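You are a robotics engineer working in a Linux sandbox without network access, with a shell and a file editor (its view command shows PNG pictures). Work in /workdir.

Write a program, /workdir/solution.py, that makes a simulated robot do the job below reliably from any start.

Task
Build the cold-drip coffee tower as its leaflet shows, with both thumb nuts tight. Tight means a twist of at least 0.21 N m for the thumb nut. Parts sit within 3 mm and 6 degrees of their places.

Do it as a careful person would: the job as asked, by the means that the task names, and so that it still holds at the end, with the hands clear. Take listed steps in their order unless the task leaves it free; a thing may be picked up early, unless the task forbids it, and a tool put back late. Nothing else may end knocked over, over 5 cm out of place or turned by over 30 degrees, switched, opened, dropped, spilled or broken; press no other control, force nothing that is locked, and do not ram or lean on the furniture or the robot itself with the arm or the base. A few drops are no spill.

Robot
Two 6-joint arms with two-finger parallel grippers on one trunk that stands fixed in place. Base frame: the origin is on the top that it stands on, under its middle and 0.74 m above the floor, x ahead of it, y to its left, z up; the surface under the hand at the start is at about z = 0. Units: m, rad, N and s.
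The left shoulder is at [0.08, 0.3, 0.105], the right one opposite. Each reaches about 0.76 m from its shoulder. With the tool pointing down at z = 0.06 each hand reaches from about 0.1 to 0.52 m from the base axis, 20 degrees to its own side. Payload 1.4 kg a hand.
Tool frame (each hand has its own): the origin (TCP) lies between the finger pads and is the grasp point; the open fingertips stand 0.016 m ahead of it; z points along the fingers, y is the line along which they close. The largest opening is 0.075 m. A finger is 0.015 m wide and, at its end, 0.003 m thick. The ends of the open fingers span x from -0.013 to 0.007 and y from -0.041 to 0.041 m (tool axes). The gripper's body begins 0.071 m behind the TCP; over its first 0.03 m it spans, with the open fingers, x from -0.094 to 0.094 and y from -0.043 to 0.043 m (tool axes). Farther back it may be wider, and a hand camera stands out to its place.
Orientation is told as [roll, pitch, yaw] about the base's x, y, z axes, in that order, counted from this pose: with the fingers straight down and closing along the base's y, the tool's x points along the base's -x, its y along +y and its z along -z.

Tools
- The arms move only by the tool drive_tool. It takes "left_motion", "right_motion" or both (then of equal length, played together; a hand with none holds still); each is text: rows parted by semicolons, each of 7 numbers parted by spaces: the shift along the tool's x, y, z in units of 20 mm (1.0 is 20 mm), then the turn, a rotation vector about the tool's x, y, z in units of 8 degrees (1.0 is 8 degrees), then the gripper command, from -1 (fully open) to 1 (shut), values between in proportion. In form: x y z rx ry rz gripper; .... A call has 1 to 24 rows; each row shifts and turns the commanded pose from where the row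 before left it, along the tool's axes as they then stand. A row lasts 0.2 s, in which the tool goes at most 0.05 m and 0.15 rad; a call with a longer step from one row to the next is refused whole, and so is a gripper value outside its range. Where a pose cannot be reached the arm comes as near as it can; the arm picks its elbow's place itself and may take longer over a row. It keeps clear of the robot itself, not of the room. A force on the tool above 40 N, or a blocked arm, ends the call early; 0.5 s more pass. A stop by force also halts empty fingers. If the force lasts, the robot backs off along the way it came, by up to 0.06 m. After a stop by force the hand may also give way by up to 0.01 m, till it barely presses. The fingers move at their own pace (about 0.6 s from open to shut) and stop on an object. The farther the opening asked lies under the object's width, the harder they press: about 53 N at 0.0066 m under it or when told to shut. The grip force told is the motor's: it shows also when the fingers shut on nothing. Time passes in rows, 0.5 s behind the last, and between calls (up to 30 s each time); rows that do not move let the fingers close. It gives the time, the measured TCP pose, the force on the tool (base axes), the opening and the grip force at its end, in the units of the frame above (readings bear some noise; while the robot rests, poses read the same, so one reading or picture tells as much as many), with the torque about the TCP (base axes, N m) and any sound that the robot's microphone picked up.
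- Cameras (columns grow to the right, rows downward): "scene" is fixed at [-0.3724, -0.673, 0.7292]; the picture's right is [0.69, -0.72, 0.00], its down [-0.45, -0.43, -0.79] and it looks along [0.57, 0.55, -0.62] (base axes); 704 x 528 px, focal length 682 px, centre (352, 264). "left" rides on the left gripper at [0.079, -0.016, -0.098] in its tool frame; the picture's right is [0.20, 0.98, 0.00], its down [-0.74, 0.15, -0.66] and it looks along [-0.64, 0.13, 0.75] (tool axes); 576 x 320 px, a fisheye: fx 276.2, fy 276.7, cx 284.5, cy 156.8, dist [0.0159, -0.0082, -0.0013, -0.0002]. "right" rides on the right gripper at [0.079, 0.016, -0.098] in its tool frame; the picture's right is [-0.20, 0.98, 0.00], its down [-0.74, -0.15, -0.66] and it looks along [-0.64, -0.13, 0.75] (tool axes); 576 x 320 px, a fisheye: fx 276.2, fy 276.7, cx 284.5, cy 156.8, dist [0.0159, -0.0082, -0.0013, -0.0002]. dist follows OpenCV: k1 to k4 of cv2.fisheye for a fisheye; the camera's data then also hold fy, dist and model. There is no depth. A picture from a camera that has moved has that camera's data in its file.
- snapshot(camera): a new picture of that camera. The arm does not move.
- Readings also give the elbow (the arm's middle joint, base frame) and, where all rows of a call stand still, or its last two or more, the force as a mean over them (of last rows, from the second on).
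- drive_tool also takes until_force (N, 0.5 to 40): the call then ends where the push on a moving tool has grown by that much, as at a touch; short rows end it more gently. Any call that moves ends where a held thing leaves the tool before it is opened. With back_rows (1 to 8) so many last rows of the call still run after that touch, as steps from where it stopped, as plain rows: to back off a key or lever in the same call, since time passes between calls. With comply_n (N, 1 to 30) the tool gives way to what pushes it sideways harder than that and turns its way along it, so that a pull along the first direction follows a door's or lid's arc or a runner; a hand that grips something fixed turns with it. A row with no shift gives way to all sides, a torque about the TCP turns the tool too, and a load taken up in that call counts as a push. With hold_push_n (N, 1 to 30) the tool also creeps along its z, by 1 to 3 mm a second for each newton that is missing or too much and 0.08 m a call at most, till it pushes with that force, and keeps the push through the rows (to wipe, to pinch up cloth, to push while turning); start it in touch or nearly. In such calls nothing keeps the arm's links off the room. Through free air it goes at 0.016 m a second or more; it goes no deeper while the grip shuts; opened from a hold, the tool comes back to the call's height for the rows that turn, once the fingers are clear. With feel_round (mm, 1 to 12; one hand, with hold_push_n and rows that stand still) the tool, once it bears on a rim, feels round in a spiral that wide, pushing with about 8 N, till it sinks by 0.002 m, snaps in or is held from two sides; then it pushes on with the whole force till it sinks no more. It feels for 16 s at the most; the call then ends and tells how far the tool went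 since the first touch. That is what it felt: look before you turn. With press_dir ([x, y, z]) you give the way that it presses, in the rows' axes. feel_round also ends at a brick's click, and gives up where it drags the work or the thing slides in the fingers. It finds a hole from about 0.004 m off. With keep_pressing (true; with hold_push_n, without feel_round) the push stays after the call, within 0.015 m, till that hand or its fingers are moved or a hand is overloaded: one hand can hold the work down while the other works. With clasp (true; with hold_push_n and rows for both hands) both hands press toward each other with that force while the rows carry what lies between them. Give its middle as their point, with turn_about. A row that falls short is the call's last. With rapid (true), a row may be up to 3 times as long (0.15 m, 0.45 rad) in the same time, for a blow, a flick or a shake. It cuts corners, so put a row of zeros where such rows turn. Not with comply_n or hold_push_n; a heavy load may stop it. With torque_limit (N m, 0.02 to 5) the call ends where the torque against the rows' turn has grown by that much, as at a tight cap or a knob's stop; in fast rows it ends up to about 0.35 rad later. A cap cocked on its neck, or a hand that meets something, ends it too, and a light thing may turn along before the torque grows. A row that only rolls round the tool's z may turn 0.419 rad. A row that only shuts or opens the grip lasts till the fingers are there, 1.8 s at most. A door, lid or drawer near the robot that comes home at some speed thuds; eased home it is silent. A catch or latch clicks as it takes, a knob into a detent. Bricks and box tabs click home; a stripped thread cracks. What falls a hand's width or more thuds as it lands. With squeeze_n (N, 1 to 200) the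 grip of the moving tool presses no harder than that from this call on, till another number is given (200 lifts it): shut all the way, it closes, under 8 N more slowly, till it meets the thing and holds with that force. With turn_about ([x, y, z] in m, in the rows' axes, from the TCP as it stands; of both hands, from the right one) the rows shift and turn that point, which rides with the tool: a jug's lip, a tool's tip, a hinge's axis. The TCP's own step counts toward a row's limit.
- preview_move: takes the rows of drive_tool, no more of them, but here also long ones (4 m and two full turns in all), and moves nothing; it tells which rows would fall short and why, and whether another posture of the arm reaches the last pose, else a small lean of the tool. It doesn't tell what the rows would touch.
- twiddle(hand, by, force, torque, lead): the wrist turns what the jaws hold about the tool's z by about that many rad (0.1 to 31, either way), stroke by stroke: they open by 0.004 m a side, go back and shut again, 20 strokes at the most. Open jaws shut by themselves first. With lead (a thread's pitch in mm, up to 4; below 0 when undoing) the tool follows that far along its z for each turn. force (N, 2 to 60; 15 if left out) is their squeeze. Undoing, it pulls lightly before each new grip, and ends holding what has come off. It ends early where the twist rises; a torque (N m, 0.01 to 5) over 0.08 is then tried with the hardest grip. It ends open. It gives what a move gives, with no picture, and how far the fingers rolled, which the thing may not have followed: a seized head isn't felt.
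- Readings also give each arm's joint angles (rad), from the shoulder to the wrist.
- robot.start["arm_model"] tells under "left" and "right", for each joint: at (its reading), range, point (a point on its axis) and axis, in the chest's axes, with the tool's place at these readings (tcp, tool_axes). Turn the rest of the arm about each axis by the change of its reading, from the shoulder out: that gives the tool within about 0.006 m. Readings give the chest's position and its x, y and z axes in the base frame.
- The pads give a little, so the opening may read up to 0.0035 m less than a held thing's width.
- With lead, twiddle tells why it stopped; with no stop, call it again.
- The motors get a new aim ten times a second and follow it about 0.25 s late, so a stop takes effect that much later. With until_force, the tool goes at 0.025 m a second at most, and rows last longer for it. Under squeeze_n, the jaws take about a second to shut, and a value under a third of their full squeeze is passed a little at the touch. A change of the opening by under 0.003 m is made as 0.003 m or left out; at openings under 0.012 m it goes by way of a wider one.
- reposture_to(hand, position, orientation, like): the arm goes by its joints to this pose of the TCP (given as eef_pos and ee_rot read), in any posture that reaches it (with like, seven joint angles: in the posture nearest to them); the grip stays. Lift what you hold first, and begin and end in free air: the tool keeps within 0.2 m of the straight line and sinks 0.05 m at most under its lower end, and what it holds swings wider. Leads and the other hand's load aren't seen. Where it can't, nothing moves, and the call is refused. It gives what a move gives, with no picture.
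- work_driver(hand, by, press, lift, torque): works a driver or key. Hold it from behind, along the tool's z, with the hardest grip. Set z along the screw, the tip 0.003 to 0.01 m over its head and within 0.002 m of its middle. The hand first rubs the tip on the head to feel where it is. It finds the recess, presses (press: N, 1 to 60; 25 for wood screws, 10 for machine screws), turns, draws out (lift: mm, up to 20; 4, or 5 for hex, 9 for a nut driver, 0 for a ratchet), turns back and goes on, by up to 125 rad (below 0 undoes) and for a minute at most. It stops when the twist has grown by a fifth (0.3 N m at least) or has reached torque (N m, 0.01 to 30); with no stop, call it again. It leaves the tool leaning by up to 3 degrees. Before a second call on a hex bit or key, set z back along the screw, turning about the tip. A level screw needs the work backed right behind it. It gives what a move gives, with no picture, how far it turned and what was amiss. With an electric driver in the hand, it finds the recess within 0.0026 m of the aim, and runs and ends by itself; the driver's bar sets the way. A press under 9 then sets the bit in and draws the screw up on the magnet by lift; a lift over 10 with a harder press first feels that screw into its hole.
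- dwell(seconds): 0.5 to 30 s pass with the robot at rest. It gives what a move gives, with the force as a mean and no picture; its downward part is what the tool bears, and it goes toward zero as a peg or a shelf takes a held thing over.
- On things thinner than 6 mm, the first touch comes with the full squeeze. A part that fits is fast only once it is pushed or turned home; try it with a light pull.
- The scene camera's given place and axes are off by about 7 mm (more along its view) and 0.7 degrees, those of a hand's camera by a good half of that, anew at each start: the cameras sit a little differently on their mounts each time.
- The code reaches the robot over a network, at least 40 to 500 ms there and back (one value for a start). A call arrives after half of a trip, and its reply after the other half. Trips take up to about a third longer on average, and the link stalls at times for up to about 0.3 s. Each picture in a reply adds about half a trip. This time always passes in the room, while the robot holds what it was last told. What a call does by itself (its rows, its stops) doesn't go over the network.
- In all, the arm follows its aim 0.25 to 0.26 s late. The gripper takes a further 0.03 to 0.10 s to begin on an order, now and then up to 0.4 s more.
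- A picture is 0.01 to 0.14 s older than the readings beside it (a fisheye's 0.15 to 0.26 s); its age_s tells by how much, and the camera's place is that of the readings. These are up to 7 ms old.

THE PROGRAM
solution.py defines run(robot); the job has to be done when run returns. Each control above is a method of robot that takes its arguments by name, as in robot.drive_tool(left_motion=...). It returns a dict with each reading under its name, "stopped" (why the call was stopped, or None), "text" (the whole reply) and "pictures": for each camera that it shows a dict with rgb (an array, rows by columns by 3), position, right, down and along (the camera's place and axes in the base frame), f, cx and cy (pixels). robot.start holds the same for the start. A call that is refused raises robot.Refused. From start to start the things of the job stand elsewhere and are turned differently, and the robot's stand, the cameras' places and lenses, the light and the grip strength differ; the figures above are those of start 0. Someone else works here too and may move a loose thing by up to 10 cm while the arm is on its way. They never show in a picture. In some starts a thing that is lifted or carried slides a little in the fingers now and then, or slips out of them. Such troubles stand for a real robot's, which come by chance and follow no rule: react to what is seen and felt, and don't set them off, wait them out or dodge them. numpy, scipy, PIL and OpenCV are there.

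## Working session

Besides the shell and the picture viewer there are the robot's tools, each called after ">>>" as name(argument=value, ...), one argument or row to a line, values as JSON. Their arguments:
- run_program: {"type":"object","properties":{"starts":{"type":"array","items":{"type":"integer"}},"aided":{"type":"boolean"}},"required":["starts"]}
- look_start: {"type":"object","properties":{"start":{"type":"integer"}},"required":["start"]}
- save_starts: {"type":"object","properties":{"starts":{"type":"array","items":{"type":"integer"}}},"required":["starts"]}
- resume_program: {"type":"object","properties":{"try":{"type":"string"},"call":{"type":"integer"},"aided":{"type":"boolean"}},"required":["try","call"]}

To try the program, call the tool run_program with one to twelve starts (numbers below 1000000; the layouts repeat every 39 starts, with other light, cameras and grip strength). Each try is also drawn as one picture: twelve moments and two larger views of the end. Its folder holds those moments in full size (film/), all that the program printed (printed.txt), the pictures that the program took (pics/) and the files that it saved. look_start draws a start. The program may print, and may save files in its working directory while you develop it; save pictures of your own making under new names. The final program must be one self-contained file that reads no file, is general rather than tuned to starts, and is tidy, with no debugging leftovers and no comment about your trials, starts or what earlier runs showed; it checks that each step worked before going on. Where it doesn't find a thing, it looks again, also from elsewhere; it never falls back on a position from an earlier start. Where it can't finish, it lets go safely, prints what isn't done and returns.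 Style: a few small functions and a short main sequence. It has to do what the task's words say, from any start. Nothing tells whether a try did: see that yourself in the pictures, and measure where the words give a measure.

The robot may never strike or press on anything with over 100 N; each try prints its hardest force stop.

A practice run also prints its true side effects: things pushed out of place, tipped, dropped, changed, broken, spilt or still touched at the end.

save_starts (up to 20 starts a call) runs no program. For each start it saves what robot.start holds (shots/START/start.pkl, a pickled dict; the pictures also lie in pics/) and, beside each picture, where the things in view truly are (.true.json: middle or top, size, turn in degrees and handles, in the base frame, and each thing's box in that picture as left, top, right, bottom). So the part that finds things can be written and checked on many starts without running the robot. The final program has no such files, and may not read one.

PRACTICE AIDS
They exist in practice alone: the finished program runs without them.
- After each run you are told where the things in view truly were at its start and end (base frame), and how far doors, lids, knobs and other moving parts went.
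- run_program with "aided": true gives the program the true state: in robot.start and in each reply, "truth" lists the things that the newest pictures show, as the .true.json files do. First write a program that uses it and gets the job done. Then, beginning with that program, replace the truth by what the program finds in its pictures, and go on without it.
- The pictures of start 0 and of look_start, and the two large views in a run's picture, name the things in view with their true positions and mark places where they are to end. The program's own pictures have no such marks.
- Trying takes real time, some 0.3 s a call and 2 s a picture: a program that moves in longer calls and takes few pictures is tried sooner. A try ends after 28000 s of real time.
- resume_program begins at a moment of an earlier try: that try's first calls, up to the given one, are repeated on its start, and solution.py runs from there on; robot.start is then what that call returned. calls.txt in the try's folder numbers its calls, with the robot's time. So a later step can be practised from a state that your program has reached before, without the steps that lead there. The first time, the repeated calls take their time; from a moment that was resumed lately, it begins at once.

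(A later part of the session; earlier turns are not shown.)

```bash
cd /workdir; cat src/i_work.py
```

```text
# ---------------------------------------------------------------- taking and putting

# Doubts in mm and degrees: of a part in the fingers, in the tool's axes, and of the tower after a touch.
GRIPPED, SLIPPED, JOGGED = (1.5, .3, 1.5, .5, 2, .5), (1.5, .1, 1.5, .2, 2, .2), (1.5, 1.5, .2, .4, .4, .8)
# Where a part is offered to its seat, one try after the other: in mm along the holding camera's view, and across it.
TRIES = [(0, 0), (0, 0), (2, 0), (-2, 0), (0, 2), (0, -2), (4, 0), (-4, 0)]


def park(rig, arm):
    """Takes an arm out of the way; the other one first, if that blocks it."""
    try:
        rig.travel(arm, mirrored(arm, PARK), None if arm.held else SHUT)
    except Trouble:
        for each in rig.other(arm), arm:
            rig.travel(each, mirrored(each, PARK), None if each.held else SHUT)


def confirm(rig, *needed):
    """Makes sure that the last pictures showed the needed things, and missed none of the loose ones."""
    for thing in rig.things:
        count, support = rig.support[thing]
        if count > 50 and support < .29 if thing in needed else thing.missed > 14 and not thing.holder and thing.kind not in FIXTURES:
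            rig.lose(thing)
            raise Trouble('the %s is not where it was' % thing.kind)


def track(rig, thing, pivot, *arms):
    """Looks at a part that may have slid up or down, or swung about the y axis of a pivot."""
    def catch(views):
        scene = [each for each in rig.things + rig.fixed if each is not thing]
        best = Guess(thing.kind, thing.pose, views, scene)
        if best.views and best.clarity < .5:
            swings = pivot @ spin(1, np.array([0, -.2, .2, -.4, .4])) @ inv(pivot) @ thing.pose
            tries = [Guess(thing.kind, shift(z=z) @ pose, views, scene) for z in np.arange(-.042, .03, .007) for pose in swings]
            tries = [guess for guess in tries if guess.clarity > max(.47, best.clarity + .1) and guess.area > .8 * best.area]
            best = max([best] + tries, key=lambda guess: guess.clarity)
        if best.clarity > .4 and abs(carry(best.thing.pose, thing.points) - carry(thing.pose, thing.points))[:, 2].mean() > .003:
            thing.local = thing.local @ inv(thing.pose) @ best.thing.pose
            rig.loosen(thing, 1.5, fresh=True)

    rig.look(*arms, first=catch)


def inspect(rig, thing):
    """Settles the pose of a part that was not seen clearly, with close pictures from several sides."""
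    arm, views = rig.arms[int(thing.centre[1] < 0)], []
    for heading in np.arange(4) * np.pi / 4:
        with suppress(Trouble):
            park(rig, rig.other(arm))
            rig.travel(arm, vantage(rig, arm, [thing.centre], across=spin(2, heading)[:3, 0], slope=.7), SHUT)
            views.append(rig.snap(arm))
            rig.absorb(views[-1:])
    for view in views:
        view.locate()
    scene = [each for each in rig.things + rig.fixed if each is not thing]
    best = polished(Guess(thing.kind, thing.pose, views, scene), scene, rig.rng)
    if best.support < .3:
        rig.lose(thing)
        raise Trouble('the %s is not where it was' % thing.kind)
    thing.local, thing.unclear = best.thing.pose, False
    if thing.kind == 'nut' and abs(thing.pose[2, 2]) > .8:
        thing.local = max(thing.pose, flipped(thing), key=lambda pose: bore_shade(views, pose) + .15 * pose[2, 2])
    rig.loosen(thing, 1, fresh=True)


def gripping(arm):
    return abs(arm.width + .001 - arm.grasp.width) < .004


def feel(rig, arm):
    """Makes sure that a held part is still between the fingers."""
    if not gripping(arm):
        thing = arm.held
        rig.lose(thing)
        raise Trouble('the %s is not between the fingers' % thing.kind)


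def watch(rig, arm, *others):
    """Measures how a part sits in the fingers; gives how far it has slid since it was taken."""
    feel(rig, arm)
    rig.doubt(arm.held, SLIPPED, inv(arm.held.local))
    track(rig, arm.held, arm.pose, arm, *others)
    step = step_of(arm.held.local @ arm.grasp.pose)
    return np.hypot(norm(step[:3]), .03 * norm(step[3:]))


def fitting(kind):
    """The points of a part, in its own frame, that have to meet the tower exactly."""
    return np.array([[-.075, 0, 0], [.075, 0, 0]] if kind == 'shelf' else [[0, 0, .01 * (kind == 'flask')]])


def threaded(rig, thing):
    x, y, z = carry(inv(rig.one('base').pose) @ thing.pose, fitting(thing.kind)).T
    return ((np.hypot(abs(x) - .075, y) < .005) & (z < .215)).any()


def reach(rig, grasp, opening):
    """Brings the open fingers round a part, looking again on the way; gives its pose in them once they are shut."""
    _, arm, thing, pose, _ = grasp
    park(rig, rig.other(arm))
    high = solve(arm.stand, backed(thing.pose @ pose, .11))
    if rig.space(arm, [opening])(high) > .012:
        rig.travel(arm, high, opening)
        rig.look(arm)
        confirm(rig)
    rig.travel(arm, solve(arm.stand, backed(thing.pose @ pose, .05)), opening)
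    rig.loosen(thing, 1)
    for distance, tolerance in (.04, .002), (0, .001):
        rig.look(arm)
        confirm(rig, thing)
        goal = backed(thing.pose @ pose, distance)
        rig.slide(arm, goal, pace=.6)
        rig.creep(arm, goal, [goal[:3, 3]], tolerance)
    if norm((arm.pose - goal)[:3, 3]) > .005:
        raise Trouble('the hand does not get to the %s' % thing.kind)
    rig.look(arm)
    confirm(rig, thing)
    return nudge(step_of(inv(arm.pose) @ thing.pose @ pose) * [1, 0, 1, 0, 1, 0]) @ inv(pose)


def take(rig, grasp):
    """Grips a part and, unless it is on a rod, lifts it and makes sure that it is well held."""
    arm, thing, gripped = grasp.arm, grasp.thing, reach(rig, grasp, spread(grasp.width))
    rig.grip(arm, 0, squeeze_n=200)
    thing.rested, arm.held, arm.grasp, thing.holder, thing.local = thing.pose, thing, grasp, arm, gripped
    rig.doubt(thing, GRIPPED, inv(thing.local), fresh=True)
    feel(rig, arm)
    if not threaded(rig, thing):
        rig.slide(arm, shift(z=.035) @ arm.pose, pace=.6, free=False)
    if watch(rig, arm) > .009 or rig.support[thing][1] < .3:
        with suppress(Stopped):
            rig.slide(arm, thing.rested @ inv(gripped), pace=.5, free=False, until_force=12)
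        release(rig, arm, thing.rested)
        raise Trouble('the %s slid in the fingers' % thing.kind)


def release(rig, arm, pose):
    """Opens the fingers, draws them back and looks whether the part has come to rest in this pose."""
    thing, pivot = arm.held, arm.pose
    rig.grip(arm, spread(arm.grasp.width))
    arm.held, thing.holder, thing.local, thing.missed = None, None, pose, 0
    rig.loosen(thing, 1.2, fresh=True)
    rig.doubt(rig.one('base'), JOGGED)
    rig.retreat(arm, .045)
    track(rig, thing, pivot, *rig.arms)
    confirm(rig, thing)


def way_down(rig, arm, seat):
    """The cost of putting the held part in a seat, the best turn about its axis, and how far above it to let go."""
    spins, width = turns(seat.kind), arm.grasp.width
    costs, drops = put_costs(lone_space(rig, arm, width, spread(width)), seat.pose @ spins @ inv(arm.held.local), seat)
    return costs.min(), spins[costs.argmin()], drops[costs.argmin()]


def set_down(rig, arm, seats=()):
    """Puts the held part on the board: in one of some seats, or else wherever there is room."""
    thing, as_held = arm.held, nudge(step_of(arm.held.pose) * [0, 0, 0, 1, 1, 1])
    for ways in attitudes(thing.kind)[:1], attitudes(thing.kind), [as_held]:
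        seats = [*seats, *sorted(free_seats(rig, thing, ways), key=lambda seat: norm(seat.centre - thing.centre))]
    for seat in seats:
        cost, turn, _ = way_down(rig, arm, seat)
        if cost < np.inf:
            park(rig, rig.other(arm))
            rig.travel(arm, solve(arm.stand, seat.above(.02) @ seat.pose @ turn @ inv(thing.local)))
            watch(rig, arm)
            rig.slide(arm, seat.above(-.001) @ seat.pose @ turn @ inv(thing.local), pace=.4, free=False)
            return release(rig, arm, seat.pose @ turn)
    raise Cramped('no place to set the %s down' % thing.kind)


def enter(rig, arm, seat, turn, drop):
    """Lines the held part up over its seat, with the other camera watching; tells whether it went in."""
    thing, watcher, base, spots = arm.held, rig.other(arm), seat.holder, fitting(seat.kind)
    entry, aside = max(seat.rim - .011, drop), shift()

    def part(height):
        return aside @ seat.above(height) @ seat.pose @ turn

    def tool(height):
        return part(height) @ inv(thing.local)

    def miss():
        off = carry(inv(part(entry)) @ thing.pose, spots) - spots
        return norm(off[:, :2], axis=1).max(), off[:, 2].max()

    sweep = [tool(seat.rim + .02), tool(seat.rim), tool((seat.rim + drop) / 2), tool(drop), backed(tool(drop), .045)]
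    sweep = [each for q in solve(arm.stand, np.array(sweep)) if np.isfinite(q).all() for each in arm.things(q, OPEN)]
    rig.travel(arm, solve(arm.stand, tool(seat.rim + .02)))
    sight = thing.centre - (arm.pose @ arm.camera)[:3, 3]
    facing = spin(2, np.arctan2(sight[1], sight[0]))[:2, :2]
    for offset in TRIES:
        aside = shift(*facing @ offset * MM)
        rig.travel(watcher, vantage(rig, watcher, carry(part(seat.rim), spots), sweep, sight))
        sight = thing.centre - (watcher.pose @ watcher.camera)[:3, 3]
        if watch(rig, arm, watcher) > .016 or rig.support[thing][1] < .25:
            return False
        confirm(rig, base)
        rig.slide(arm, tool(seat.rim + .005), pace=.5)
        for tolerance in .001, .0007:
            rig.creep(arm, tool(seat.rim + .003), carry(part(seat.rim + .003), spots), tolerance)
            rig.look(arm, watcher)
        rig.creep(arm, tool(seat.rim + .003), carry(part(seat.rim + .003), spots), .0018)
        rig.slide(arm, tool(entry - (.005 if seat.kind == 'nut' else .001)), pace=.3, free=False)
        rig.doubt(base, JOGGED)
        watch(rig, arm, watcher)
        beside, above = miss()
        if beside < .003 and above < max(.3 * (seat.rim - entry), .0015):
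            thing.local = inv(arm.pose) @ inv(aside) @ thing.pose
            return True
        rig.slide(arm, seat.above(seat.rim + .012 - entry - above) @ arm.pose, pace=.5, free=False)
        rig.doubt(base, JOGGED)
    return False


def put(rig, arm, seat):
    """Puts the held part in its seat in the tower, or back on the board if it does not go in."""
    thing = arm.held
    cost, turn, drop = way_down(rig, arm, seat)
    if threaded(rig, thing):
        turn = max(turns(seat.kind), key=lambda turn: np.trace(inv(thing.pose) @ seat.pose @ turn))
    elif cost == np.inf or not enter(rig, arm, seat, turn, drop):
        set_down(rig, arm)
        raise Trouble('the %s did not go in' % thing.kind)
    low = seat.above(max(drop, .001)) @ seat.pose @ turn
    if (inv(low) @ thing.pose)[2, 3] > .002:
        rig.slide(arm, low @ inv(thing.local), pace=.8, free=False)
        rig.doubt(seat.holder, JOGGED)
        watch(rig, arm, rig.other(arm))
        if not threaded(rig, thing):
            rig.creep(arm, low @ inv(thing.local), [low[:3, 3]], .0008)
    release(rig, arm, seat.pose @ turn)


def sits(thing, seat, play=.002):
    """Whether a part is in a seat; a nut may be anywhere on the thread."""
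    local = inv(seat.pose) @ thing.pose
    x, y, z = (carry(local, fitting(seat.kind)) - fitting(seat.kind) * np.sign(local[0, 0]) ** [1, 0, 0]).T
    return thing.kind == seat.kind and np.hypot(x, y).max() < play + .0006 and local[2, 2] > np.cos(5 * DEG) and (
        -.0095 < z[0] < .003 if seat.kind == 'nut' else abs(z).max() < play)


def mount(rig, step):
    """Makes one try at getting a part into its seat; gives the part if it is there."""
    seat = seat_of(rig, step)
    parts = [thing for thing in rig.things if thing.kind == step.kind and thing.holder is not seat.holder]
    if not any(arm.held for arm in rig.arms) and not any(sits(thing, seat) for thing in parts):
        parts = [thing for thing in parts if threaded(rig, thing)] or parts
        for thing in parts:
            if thing.unclear:
                inspect(rig, thing)
        grasp = best_grasps(rig, parts, seat)[0]
        if grasp.cost == np.inf:
            grasp, stopover = detour(rig, parts, seat)
            take(rig, grasp)
            return set_down(rig, grasp.arm, [stopover])
        take(rig, grasp)
    for arm in rig.arms:
        if arm.held:
            put(rig, arm, seat)
    for thing in parts:
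        if sits(thing, seat):
            rig.fasten(thing, seat.holder)
            return thing
    raise Trouble('the %s does not sit right' % step.kind)
```

```bash
cd /workdir; cat src/j_nuts.py src/y_job.py src/z_run.py
```

```text
# ---------------------------------------------------------------- the thumb nuts

NUT, PITCH, SEATED = .0276, .00125, .205
# The twist as read includes up to 0.17 N m of the joints' friction: readings for a nut that is seated, tight, and more than tight.
SNUG, ENOUGH, PLENTY = .25, .4, .5
CLOCK = spin(2, -np.arange(0, 360, 5) * DEG)


def longest(good):
    """The length and start of the longest unbroken run in a cycle."""
    return max((np.argmin(np.r_[np.roll(good, -i), False]), i) for i in range(len(good)))


def on_rod(nut, height=None):
    """The frame of a nut on its rod, square with the base."""
    return nut.holder.pose @ shift(.075 * np.sign(nut.local[0, 3]), 0, height or nut.local[2, 3])


def sweep(rig, nut):
    """For a long clockwise stroke round a nut: its angle, the arm and its first tool pose in the nut's frame.

    The hands cannot point straight down at that height, so they lean and swing round the rod.
    The less they lean, the better their cameras see the nut.
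    """
    options = []
    for arm in rig.arms:
        space = lone_space(rig, arm, NUT, NUT + .014, skip=[nut])
        for tilt in range(35, 70, 5):
            tools, ease = CLOCK @ shift(z=.0135) @ pointing(0, tilt * DEG) @ shift(MM, 0, -.01), np.full(len(CLOCK), 9.)
            for poses in on_rod(nut) @ tools, on_rod(nut, SEATED + .002) @ tools, backed(on_rod(nut) @ tools, .025):
                ease = tighter(space, poses, ease)
            length, start = longest(ease > .5)
            merit = (length - 1) * (1 - (tilt / 70 - .4) ** 2) * rig.rng.uniform(1, 1 + rig.setbacks / 3)
            options.append((merit, (length - 1) * 5 * DEG, arm, tools[start]))
    return max(options, key=lambda option: option[0])[1:]


def twist_on(arm, nut):
    return arm.torque[2] + np.cross((arm.pose - on_rod(nut))[:3, 3], arm.force)[2]


def twirl(rig, arm, nut, path):
    """Turns a nut quickly; gives its twist up to SNUG, which it has also if it has worked out of the fingers."""
    rig.follow(arm, path, pace=1.25, free=False)
    return min(twist_on(arm, nut), SNUG) if arm.width > .02 else SNUG


def wring(rig, arm, nut, path):
    """Turns a nut slowly, till the twist is plenty or grows no more; gives its peak."""
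    aims, twists = arm.aims(paced(path, .3)), [0]
    for i in range(0, len(aims), 4):
        rig.drive({arm: aims[i:i + 4]})
        twists.append(twist_on(arm, nut))
        if twists[-1] > PLENTY or twists[-2] > max(ENOUGH, twists[-1] - .03):
            break
    rig.relax()
    rig.twists = twists  # DEV
    return max(twists)


def stroke(rig, arm, nut, angle, firm):
    """Grips a nut, turns it and lets go; gives the twist. A firm stroke presses the tower down meanwhile."""
    rig.grip(arm, 0, squeeze_n=200 if firm else 15)
    if abs(arm.width + .0015 - NUT) > .004:
        raise Trouble('the nut is not between the fingers')
    axis, before, angles = on_rod(nut), arm.pose, np.linspace(0, min(angle, 1.2) if firm else angle, 40)
    sink = PITCH * angles / (2 * np.pi) + firm * np.minimum(.02 * angles, .004)
    path, twist = arm.within_reach(solve(arm.stand, axis @ shift(z=-sink) @ spin(2, -angles) @ inv(axis) @ before)), SNUG
    with suppress(Stopped):
        twist = (wring if firm else twirl)(rig, arm, nut, path)
    turned = -step_of(inv(axis) @ arm.pose @ inv(before) @ axis)[5]
    rig.turned = turned  # DEV
    rig.grip(arm, NUT + .014)
    nut.local = shift(z=-PITCH * turned / (2 * np.pi)) @ nut.local
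    rig.doubt(nut, (.05, .05, .15, .1, .1, .1))
    rig.doubt(nut.holder, np.multiply(JOGGED, 1 + firm))
    rig.look(arm)
    return twist


def screw(rig, nut):
    """Runs a nut down its thread with a light grip, then turns it firmly till two strokes have found it tight."""
    angle, arm, start = sweep(rig, nut)
    if angle < 15 * DEG:
        raise Cramped('no room to turn the nut')
    park(rig, rig.other(arm))
    rig.travel(arm, solve(arm.stand, backed(on_rod(nut) @ start, .025)), NUT + .014)
    rig.look(arm)
    twists, free_turn = [0], (nut.local[2, 3] - SEATED) / PITCH * 2 * np.pi
    for turned in np.arange(0, 1.2 * free_turn + 20, angle):
        rig.slide(arm, on_rod(nut) @ start, pace=1.25)
        rig.look(arm)
        confirm(rig, nut.holder)
        rig.creep(arm, on_rod(nut) @ start, [(on_rod(nut) @ start)[:3, 3]], .0012)
        firm = nut.local[2, 3] < SEATED + .0013 or turned > 1.1 * free_turn or twists[-1] >= SNUG
        twists.append(stroke(rig, arm, nut, angle, firm))
        if min(twists[-2:]) > ENOUGH or min(twists[-4:]) > ENOUGH - .05:
            rig.retreat(arm, .025)
            return nut
    raise Trouble('the nut does not get tight')


# ---------------------------------------------------------------- the job

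def look_around(rig):
    """Pictures from all round by each empty hand, from other places each time."""
    views = []
    for arm in rig.arms:
        if not arm.held:
            park(rig, rig.other(arm))
            for q in mirrored(arm, SURVEY + rig.rng.normal(0, .12, SURVEY.shape)):
                if rig.space(arm, [SHUT])(q) > .02:
                    rig.travel(arm, q, SHUT)
                    views.append(rig.snap(arm))
            park(rig, arm)
    return views


def search(rig, views):
    """Looks in the views for the things whose places are not known, the large ones first."""
    if rig.things:
        rig.absorb(views)
        for thing in list(rig.things):
            if rig.support[thing][0] > 60 and rig.support[thing][1] < .3 and not thing.holder and thing.kind not in FIXTURES:
                rig.lose(thing)
    for kinds, needs in (['board'], [.1]), (['leaflet', 'base'], [.48, .3]), (SHAPES, [.48, .36]):
        for need in needs:
            if any(thing.kind in kinds for thing in rig.lost) and find(rig, views, kinds, need):
                rig.absorb(views, 6)


def take_stock(rig):
    """Calibrates the arms and the cameras' colours, and finds the things on the table."""
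    views = rig.survey()
    rig.covariance = 4 * calibrate(rig.arms, views)
    for arm in rig.arms:
        arm.gains = balance([view for view in views if view.arm is arm])
    rig.lost = [Thing(kind, shift()) for kind in ['board', 'leaflet', 'base'] + [step.kind for step in STEPS]]
    search(rig, views)


def back_off(rig, arm):
    """Opens an empty hand and draws it away from whatever is near."""
    if arm.opening < SHUT:
        rig.grip(arm, min(arm.width + .016, OPEN))
    here, there = rig.space(arm)(solve(arm.stand, np.array([arm.pose, backed(arm.pose, .04)])))
    if here < .005 or there > .005 and arm.opening > SHUT:
        rig.retreat(arm, .04)


def recover(rig):
    """Gets the hands clear after a setback, and looks for whatever has gone missing."""
    for arm in rig.arms:
        if arm.held and not gripping(arm):
            rig.lose(arm.held)
        if not arm.held:
            back_off(rig, arm)
    if rig.lost:
        search(rig, look_around(rig))
    if rig.lost:
        raise Trouble('the %s is not in sight' % rig.lost[0].kind)


def persist(rig, action, subject):
    """Repeats an action till it gives a result, with narrower margins where it lacks room."""
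    rig.caution = 1.
    for rig.setbacks in range(14):
        try:
            if rig.setbacks or rig.lost:
                recover(rig)
            result = action(rig, subject)
            if result:
                return result
        except (Trouble, ValueError) as trouble:
            print('Setback at the %s: %s.' % (subject.kind, trouble))
            rig.caution = max(0, rig.caution - .25 * isinstance(trouble, Cramped))
    raise Trouble('too many setbacks at the %s' % subject.kind)


def review(rig, parts):
    """Looks the tower over with both hands."""
    base = rig.one('base')
    for part in parts.values():
        rig.loosen(part, .5)
        part.missed = 0
    for height in .22, .1:
        for arm in rig.arms:
            park(rig, rig.other(arm))
            rig.travel(arm, vantage(rig, arm, carry(base.pose, np.array([[-.075, 0, height], [.075, 0, height]])), across=base.pose[:3, 0]), SHUT)
            rig.look(arm)


def centre(rig, vessel, insert):
    """Shifts a vessel in its seat, so that it and the part that rests in it share their play about the tower's axis."""
    cost, arm, _, _, width = grasp = easiest_grasp(rig, vessel, True)
    if cost == np.inf:
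        raise Trouble('no way to take the %s' % vessel.kind)
    gripped, base = reach(rig, grasp, width + .012), rig.one('base').pose
    goal = base @ shift(*-(off_axis(rig, vessel) + off_axis(rig, insert)) / 2, .0015) @ inv(base) @ vessel.pose @ inv(gripped)
    rig.grip(arm, 0, squeeze_n=15)
    rig.creep(arm, goal, [goal[:3, 3]], .0005)
    rig.grip(arm, width + .012)
    rig.retreat(arm, .045)
    rig.doubt(rig.one('base'), JOGGED)
    for part in vessel, insert:
        rig.doubt(part, (1.5, 1.5, .1, .1, .1, .1))
    rig.look(arm)


def finish(rig, parts):
    """Centres the parts that have crept aside while the tower shook; gives the steps whose parts are not in place."""
    review(rig, parts)
    for step in [step for step in STEPS if step.within] * 3:
        if .0017 < norm(off_axis(rig, parts[step])) < .006:
            try:
                centre(rig, rig.one(step.within), parts[step])
            except Trouble as trouble:
                print('Setback at the %s: %s.' % (step.within, trouble))
                for arm in rig.arms:
                    back_off(rig, arm)
            review(rig, parts)
    return [step for step, part in parts.items() if part.missed > 14 or not sits(part, seat_of(rig, step._replace(within=None)), .0024)]


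def withdraw(rig, arm):
    """Lets go of any part where it cannot fall, and takes the arm out of the way."""
    try:
        if arm.held and not threaded(rig, arm.held):
            set_down(rig, arm)
        arm.held = None
        back_off(rig, arm)
        park(rig, arm)
    except Trouble as trouble:
        print('The %s arm stays where it is: %s.' % (arm.name, trouble))


def run(robot):
    rig, parts = Rig(robot), {}
    try:
        take_stock(rig)
        for step in STEPS:
            part = persist(rig, mount, step)
            parts[step] = persist(rig, screw, part) if step.kind == 'nut' else part
        undone = finish(rig, parts)
    except Trouble as trouble:
        print('Giving up: %s.' % trouble)
        undone = STEPS[len(parts):]
    for arm in rig.arms:
        withdraw(rig, arm)
    print('Not done: %s.' % ', '.join(step.kind for step in undone) if undone else 'The tower is built.')
```

```bash
cd /workdir; cut -c1-220 src/d_see.py | head -175
```

```text
# ---------------------------------------------------------------- pictures

# Each material's mean and spread in red against blue, in greenness and in brightness, all as logarithms.
TINTS = {
    'blue': [(-.42, .028, 4.85), (.05, .016, .3)], 'table': [(.41, .066, 5.), (.08, .02, .3)],
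    'wood': [(.5, -.018, 4.25), (.16, .026, .4)], 'brass': [(1.15, .32, 4.35), (.32, .11, .5)],
    'glass': [(-.15, .085, 5.1), (.12, .028, .3)], 'orange': [(.74, .087, 5.), (.09, .024, .32)],
    'steel': [(-.06, 0, 4.7), (.1, .025, .5)], 'dark': [(-.04, 0, 3.7), (.11, .028, .45)],
    'paper': [(.06, .025, 5.25), (.08, .02, .25)]}
COLOURS = [*TINTS, 'vague']
ALIKE = [('steel', 'dark', .7), ('dark', 'steel', .3), ('glass', 'paper', .3)]
GAMMA = 2.
BLUE = np.array([100, 128, 152])


def materials(rgb):
    """For each pixel, how likely it shows each material."""
    red, green, blue = np.log(np.moveaxis(rgb, -1, 0) + 8)
    tint = np.array([red - blue, green - (red + blue) / 2, (red + green + blue) / 3])
    likely = np.array([(1 + sum(((value - mean) / spread) ** 2 for value, mean, spread in zip(tint, *each)) / 6) ** -4.5
                       / float(np.prod(each[1])) for each in TINTS.values()])
    likely /= likely.sum(0) + 3
    for material, like, part in ALIKE:
        likely[COLOURS.index(material)] += part * likely[COLOURS.index(like)] * (1 - likely[COLOURS.index(material)])
    return np.moveaxis(likely, 0, -1)


def balance(views):
    """The gains that give the board its usual blue in these pictures of one camera."""
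    seen = []
    for view in views:
        pixels = np.mgrid[40:536:4, 2:320:4].reshape(2, -1).T
        rays = view.rays(pixels) @ view.pose[:3, :3].T
        ground = view.pose[:3, 3] + rays * (view.pose[2, 3] / np.maximum(-rays[:, 2:], 1e-3))
        rgb = view.rgb[pixels[:, 1], pixels[:, 0]].astype(float)
        seen.append(rgb[(abs(ground[:, :2] - [.32, 0]) < [.2, .6]).all(1) & (rgb[:, 2] > 1.18 * rgb[:, 0] + 4)])
    return np.float32(BLUE / np.median(np.vstack(seen), 0))


class View:
    """A hand camera's picture, with the state of the robot when it was taken."""

    def __init__(self, arm, picture, arms):
        self.arm, self.rgb = arm, picture['rgb']
        self.focal, self.centre = np.array([picture['f'], picture['fy']]), np.array([picture['cx'], picture['cy']])
        self.lens = np.r_[picture['dist'][::-1], 1]
        self.joints = {each: (each.reading, each.map) for each in arms}
        self.limbs = arm.things()[:3] + [thing for each in arms if each is not arm for thing in each.things()]
        self.noise = np.zeros(6)
        self.locate()

    @cached_property
    def image(self):
        return np.uint16(np.minimum(cv2.GaussianBlur((self.rgb * self.arm.gains) ** GAMMA, (0, 0), .6), 65535))

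    @cached_property
    def materials(self):
        return np.vstack([np.uint8(255 * materials(np.float32(strip) ** (1 / GAMMA))) for strip in np.split(self.image, 8)])

    def inside(self, pixels):
        return (abs(pixels - self.centre) < self.centre - 4).all(-1) & (norm(pixels - self.centre, axis=-1) < 290)

    def tool(self, arm):
        """An arm's tool pose, and its motion for a unit of each of the arm's errors but the mount's."""
        reading, error_map = self.joints[arm]
        q = reading + error_map @ arm.errors[:WOBBLE.stop] + self.noise * (arm is self.arm)
        return frames(arm.stand, q)[-1], np.hstack([twists(arm.stand, q) @ error_map, adjoint(arm.stand)])

    def locate(self):
        """Sets the camera's pose, and gives its motion for a unit of each of the arm's error terms."""
        tool, motion = self.tool(self.arm)
        self.pose, self.limbs[0].local = tool @ self.arm.camera, tool
        return np.hstack([motion, adjoint(self.pose)])

    def pixels(self, points):
        """Where points of the base frame lie in the picture."""
        points = (points - self.pose[:3, 3]) @ self.pose[:3, :3]
        out = np.hypot(points[:, 0], points[:, 1]) + 1e-12
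        angle = np.minimum(np.arctan2(out, points[:, 2]), 1.5)
        return points[:, :2] * (angle * np.polyval(self.lens, angle ** 2) / out)[:, None] * self.focal + self.centre

    def rays(self, pixels):
        """The lines of sight of pixels, in the camera's axes."""
        flat = (pixels - self.centre) / self.focal
        angle = out = norm(flat, axis=1) + 1e-12
        for _ in range(4):
            angle = out / np.polyval(self.lens, angle ** 2)
        return np.c_[flat * (np.sin(angle) / out)[:, None], np.cos(angle)]

    def pose_of(self, thing):
        return self.tool(thing.holder)[0] @ thing.local if thing.holder in self.joints else thing.pose

    def cast(self, things, rays):
        """The distance, thing's number and colour that each ray from the camera meets first."""
        reach, owner, colour = np.full(len(rays), np.inf), np.full(len(rays), -1), np.full(len(rays), -1)
        intos = inv([self.pose_of(thing) for thing in things]) @ self.pose
        middles = ((np.array([thing.middle for thing in things]) - intos[:, :3, 3])[:, None] @ intos[:, :3, :3])[:, 0]
        clear = (middles ** 2).sum(1) - [thing.radius ** 2 for thing in things]
        for number in np.flatnonzero((clear < 0) | ((middles @ rays.T).max(1, initial=0) ** 2 > clear)):
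            met, shown = things[number].meet(intos[number, :3, 3], rays @ intos[number, :3, :3].T)
            first = met < reach
            reach[first], owner[first], colour[first] = met[first], number, shown[first]
        return reach, owner, colour

    def own_hand(self):
        """The pixels that the camera's own fingers and palm cover."""
        mask = np.zeros(self.rgb.shape[:2], np.uint8)
        for solid in self.limbs[0].solids[:5]:
            spots = self.pixels(carry(self.limbs[0].pose, solid.points))
            cv2.fillConvexPoly(mask, cv2.convexHull(spots.round().astype(np.int32)), 1)
        return mask


def matches(views):
    """Features seen in two pictures: the pictures' numbers and the two lines of sight."""
    sift = cv2.SIFT_create(1200, contrastThreshold=.012, enable_precise_upscale=True)
    features, pairs = [], []
    for view in views:
        free = np.uint8(cv2.dilate(view.own_hand(), np.ones((25, 25))) == 0)
        free[:, :30] = free[:, -35:] = 0
        spots, marks = sift.detectAndCompute(cv2.cvtColor(view.rgb, cv2.COLOR_RGB2GRAY), free)
        features.append((view.rays(np.array([spot.pt for spot in spots])), np.sqrt(marks / marks.sum(1)[:, None])))
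    for i, (rays, marks) in enumerate(features):
        for j, (other_rays, other_marks) in enumerate(features[:i]):
            gaps = 2 - 2 * marks @ other_marks.T
            best, two = gaps.argmin(1), np.partition(gaps, 1, axis=1)
            good = (two[:, 0] < .55 * two[:, 1]) & (gaps.argmin(0)[best] == np.arange(len(best)))
            if good.sum() >= 8:
                pairs.append(np.c_[np.tile([i, j], (good.sum(), 1)), rays[good], other_rays[best[good]]])
    return np.vstack(pairs)


def calibrate(arms, views):
    """Sets the arms' errors so that the lines of sight of matched features meet; gives their covariance."""
    pairs = matches(views)
    first, second = pairs[:, :2].T.astype(int)
    size, columns = len(SPREAD), (pairs[:, :2, None].astype(int) * 6 + np.arange(6)).ravel()
    spread = np.r_[SPREAD, SPREAD, np.tile(SPREAD[WOBBLE], len(views))]
    state = np.zeros(len(spread))
    for turn in range(22):
        motion = np.zeros((len(views), 6, len(state)))
        for i, view in enumerate(views):
            own = view.locate()
            motion[i, :, arms.index(view.arm) * size:][:, :size] = own
            motion[i, :, 2 * size + 6 * i:][:, :6] = own[:, WOBBLE]
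        poses = np.array([view.pose for view in views])
        a, b = [(poses[index, :3, :3] @ rays[..., None])[..., 0] for index, rays in ((first, pairs[:, 2:5]), (second, pairs[:, 5:]))]
        from_a, from_b = poses[first, :3, 3], poses[second, :3, 3]
        across_a, across_b = np.cross(from_b - from_a, a), np.cross(b, from_b - from_a)
        scale = norm(np.c_[across_a, across_b], axis=1)
        miss = (across_a * b).sum(1) / scale
        pull = np.cross(a, b) - (miss / scale)[:, None] * (np.cross(a, across_a) + np.cross(across_b, b))
        slope = np.c_[-pull, np.cross(a, across_b) - np.cross(from_a, pull), pull, np.cross(b, across_a) + np.cross(from_b, pull)]
        width = max(.0015, .05 * .75 ** turn)
        weight = 1 / (1 + (miss / width) ** 2) / width
        slope = sparse.csr_matrix(((slope * (weight / scale)[:, None]).ravel(), columns, np.arange(len(miss) + 1) * 12),
                                  (len(miss), 6 * len(views)))
        motion = motion.reshape(-1, len(state))
        information = motion.T @ (slope.T @ slope).toarray() @ motion + np.diag(spread ** -2)
        state -= np.linalg.solve(information, motion.T @ (slope.T @ (miss * weight)) + state / spread ** 2)
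        for arm, errors in zip(arms, state[:2 * size].reshape(2, -1)):
            arm.errors = errors.copy()
            arm.correct()
        for view, noise in zip(views, state[2 * size:].reshape(-1, 6)):
            view.noise = noise
    for view in views:
        view.locate()
    return inv(information)[:2 * size, :2 * size]
```

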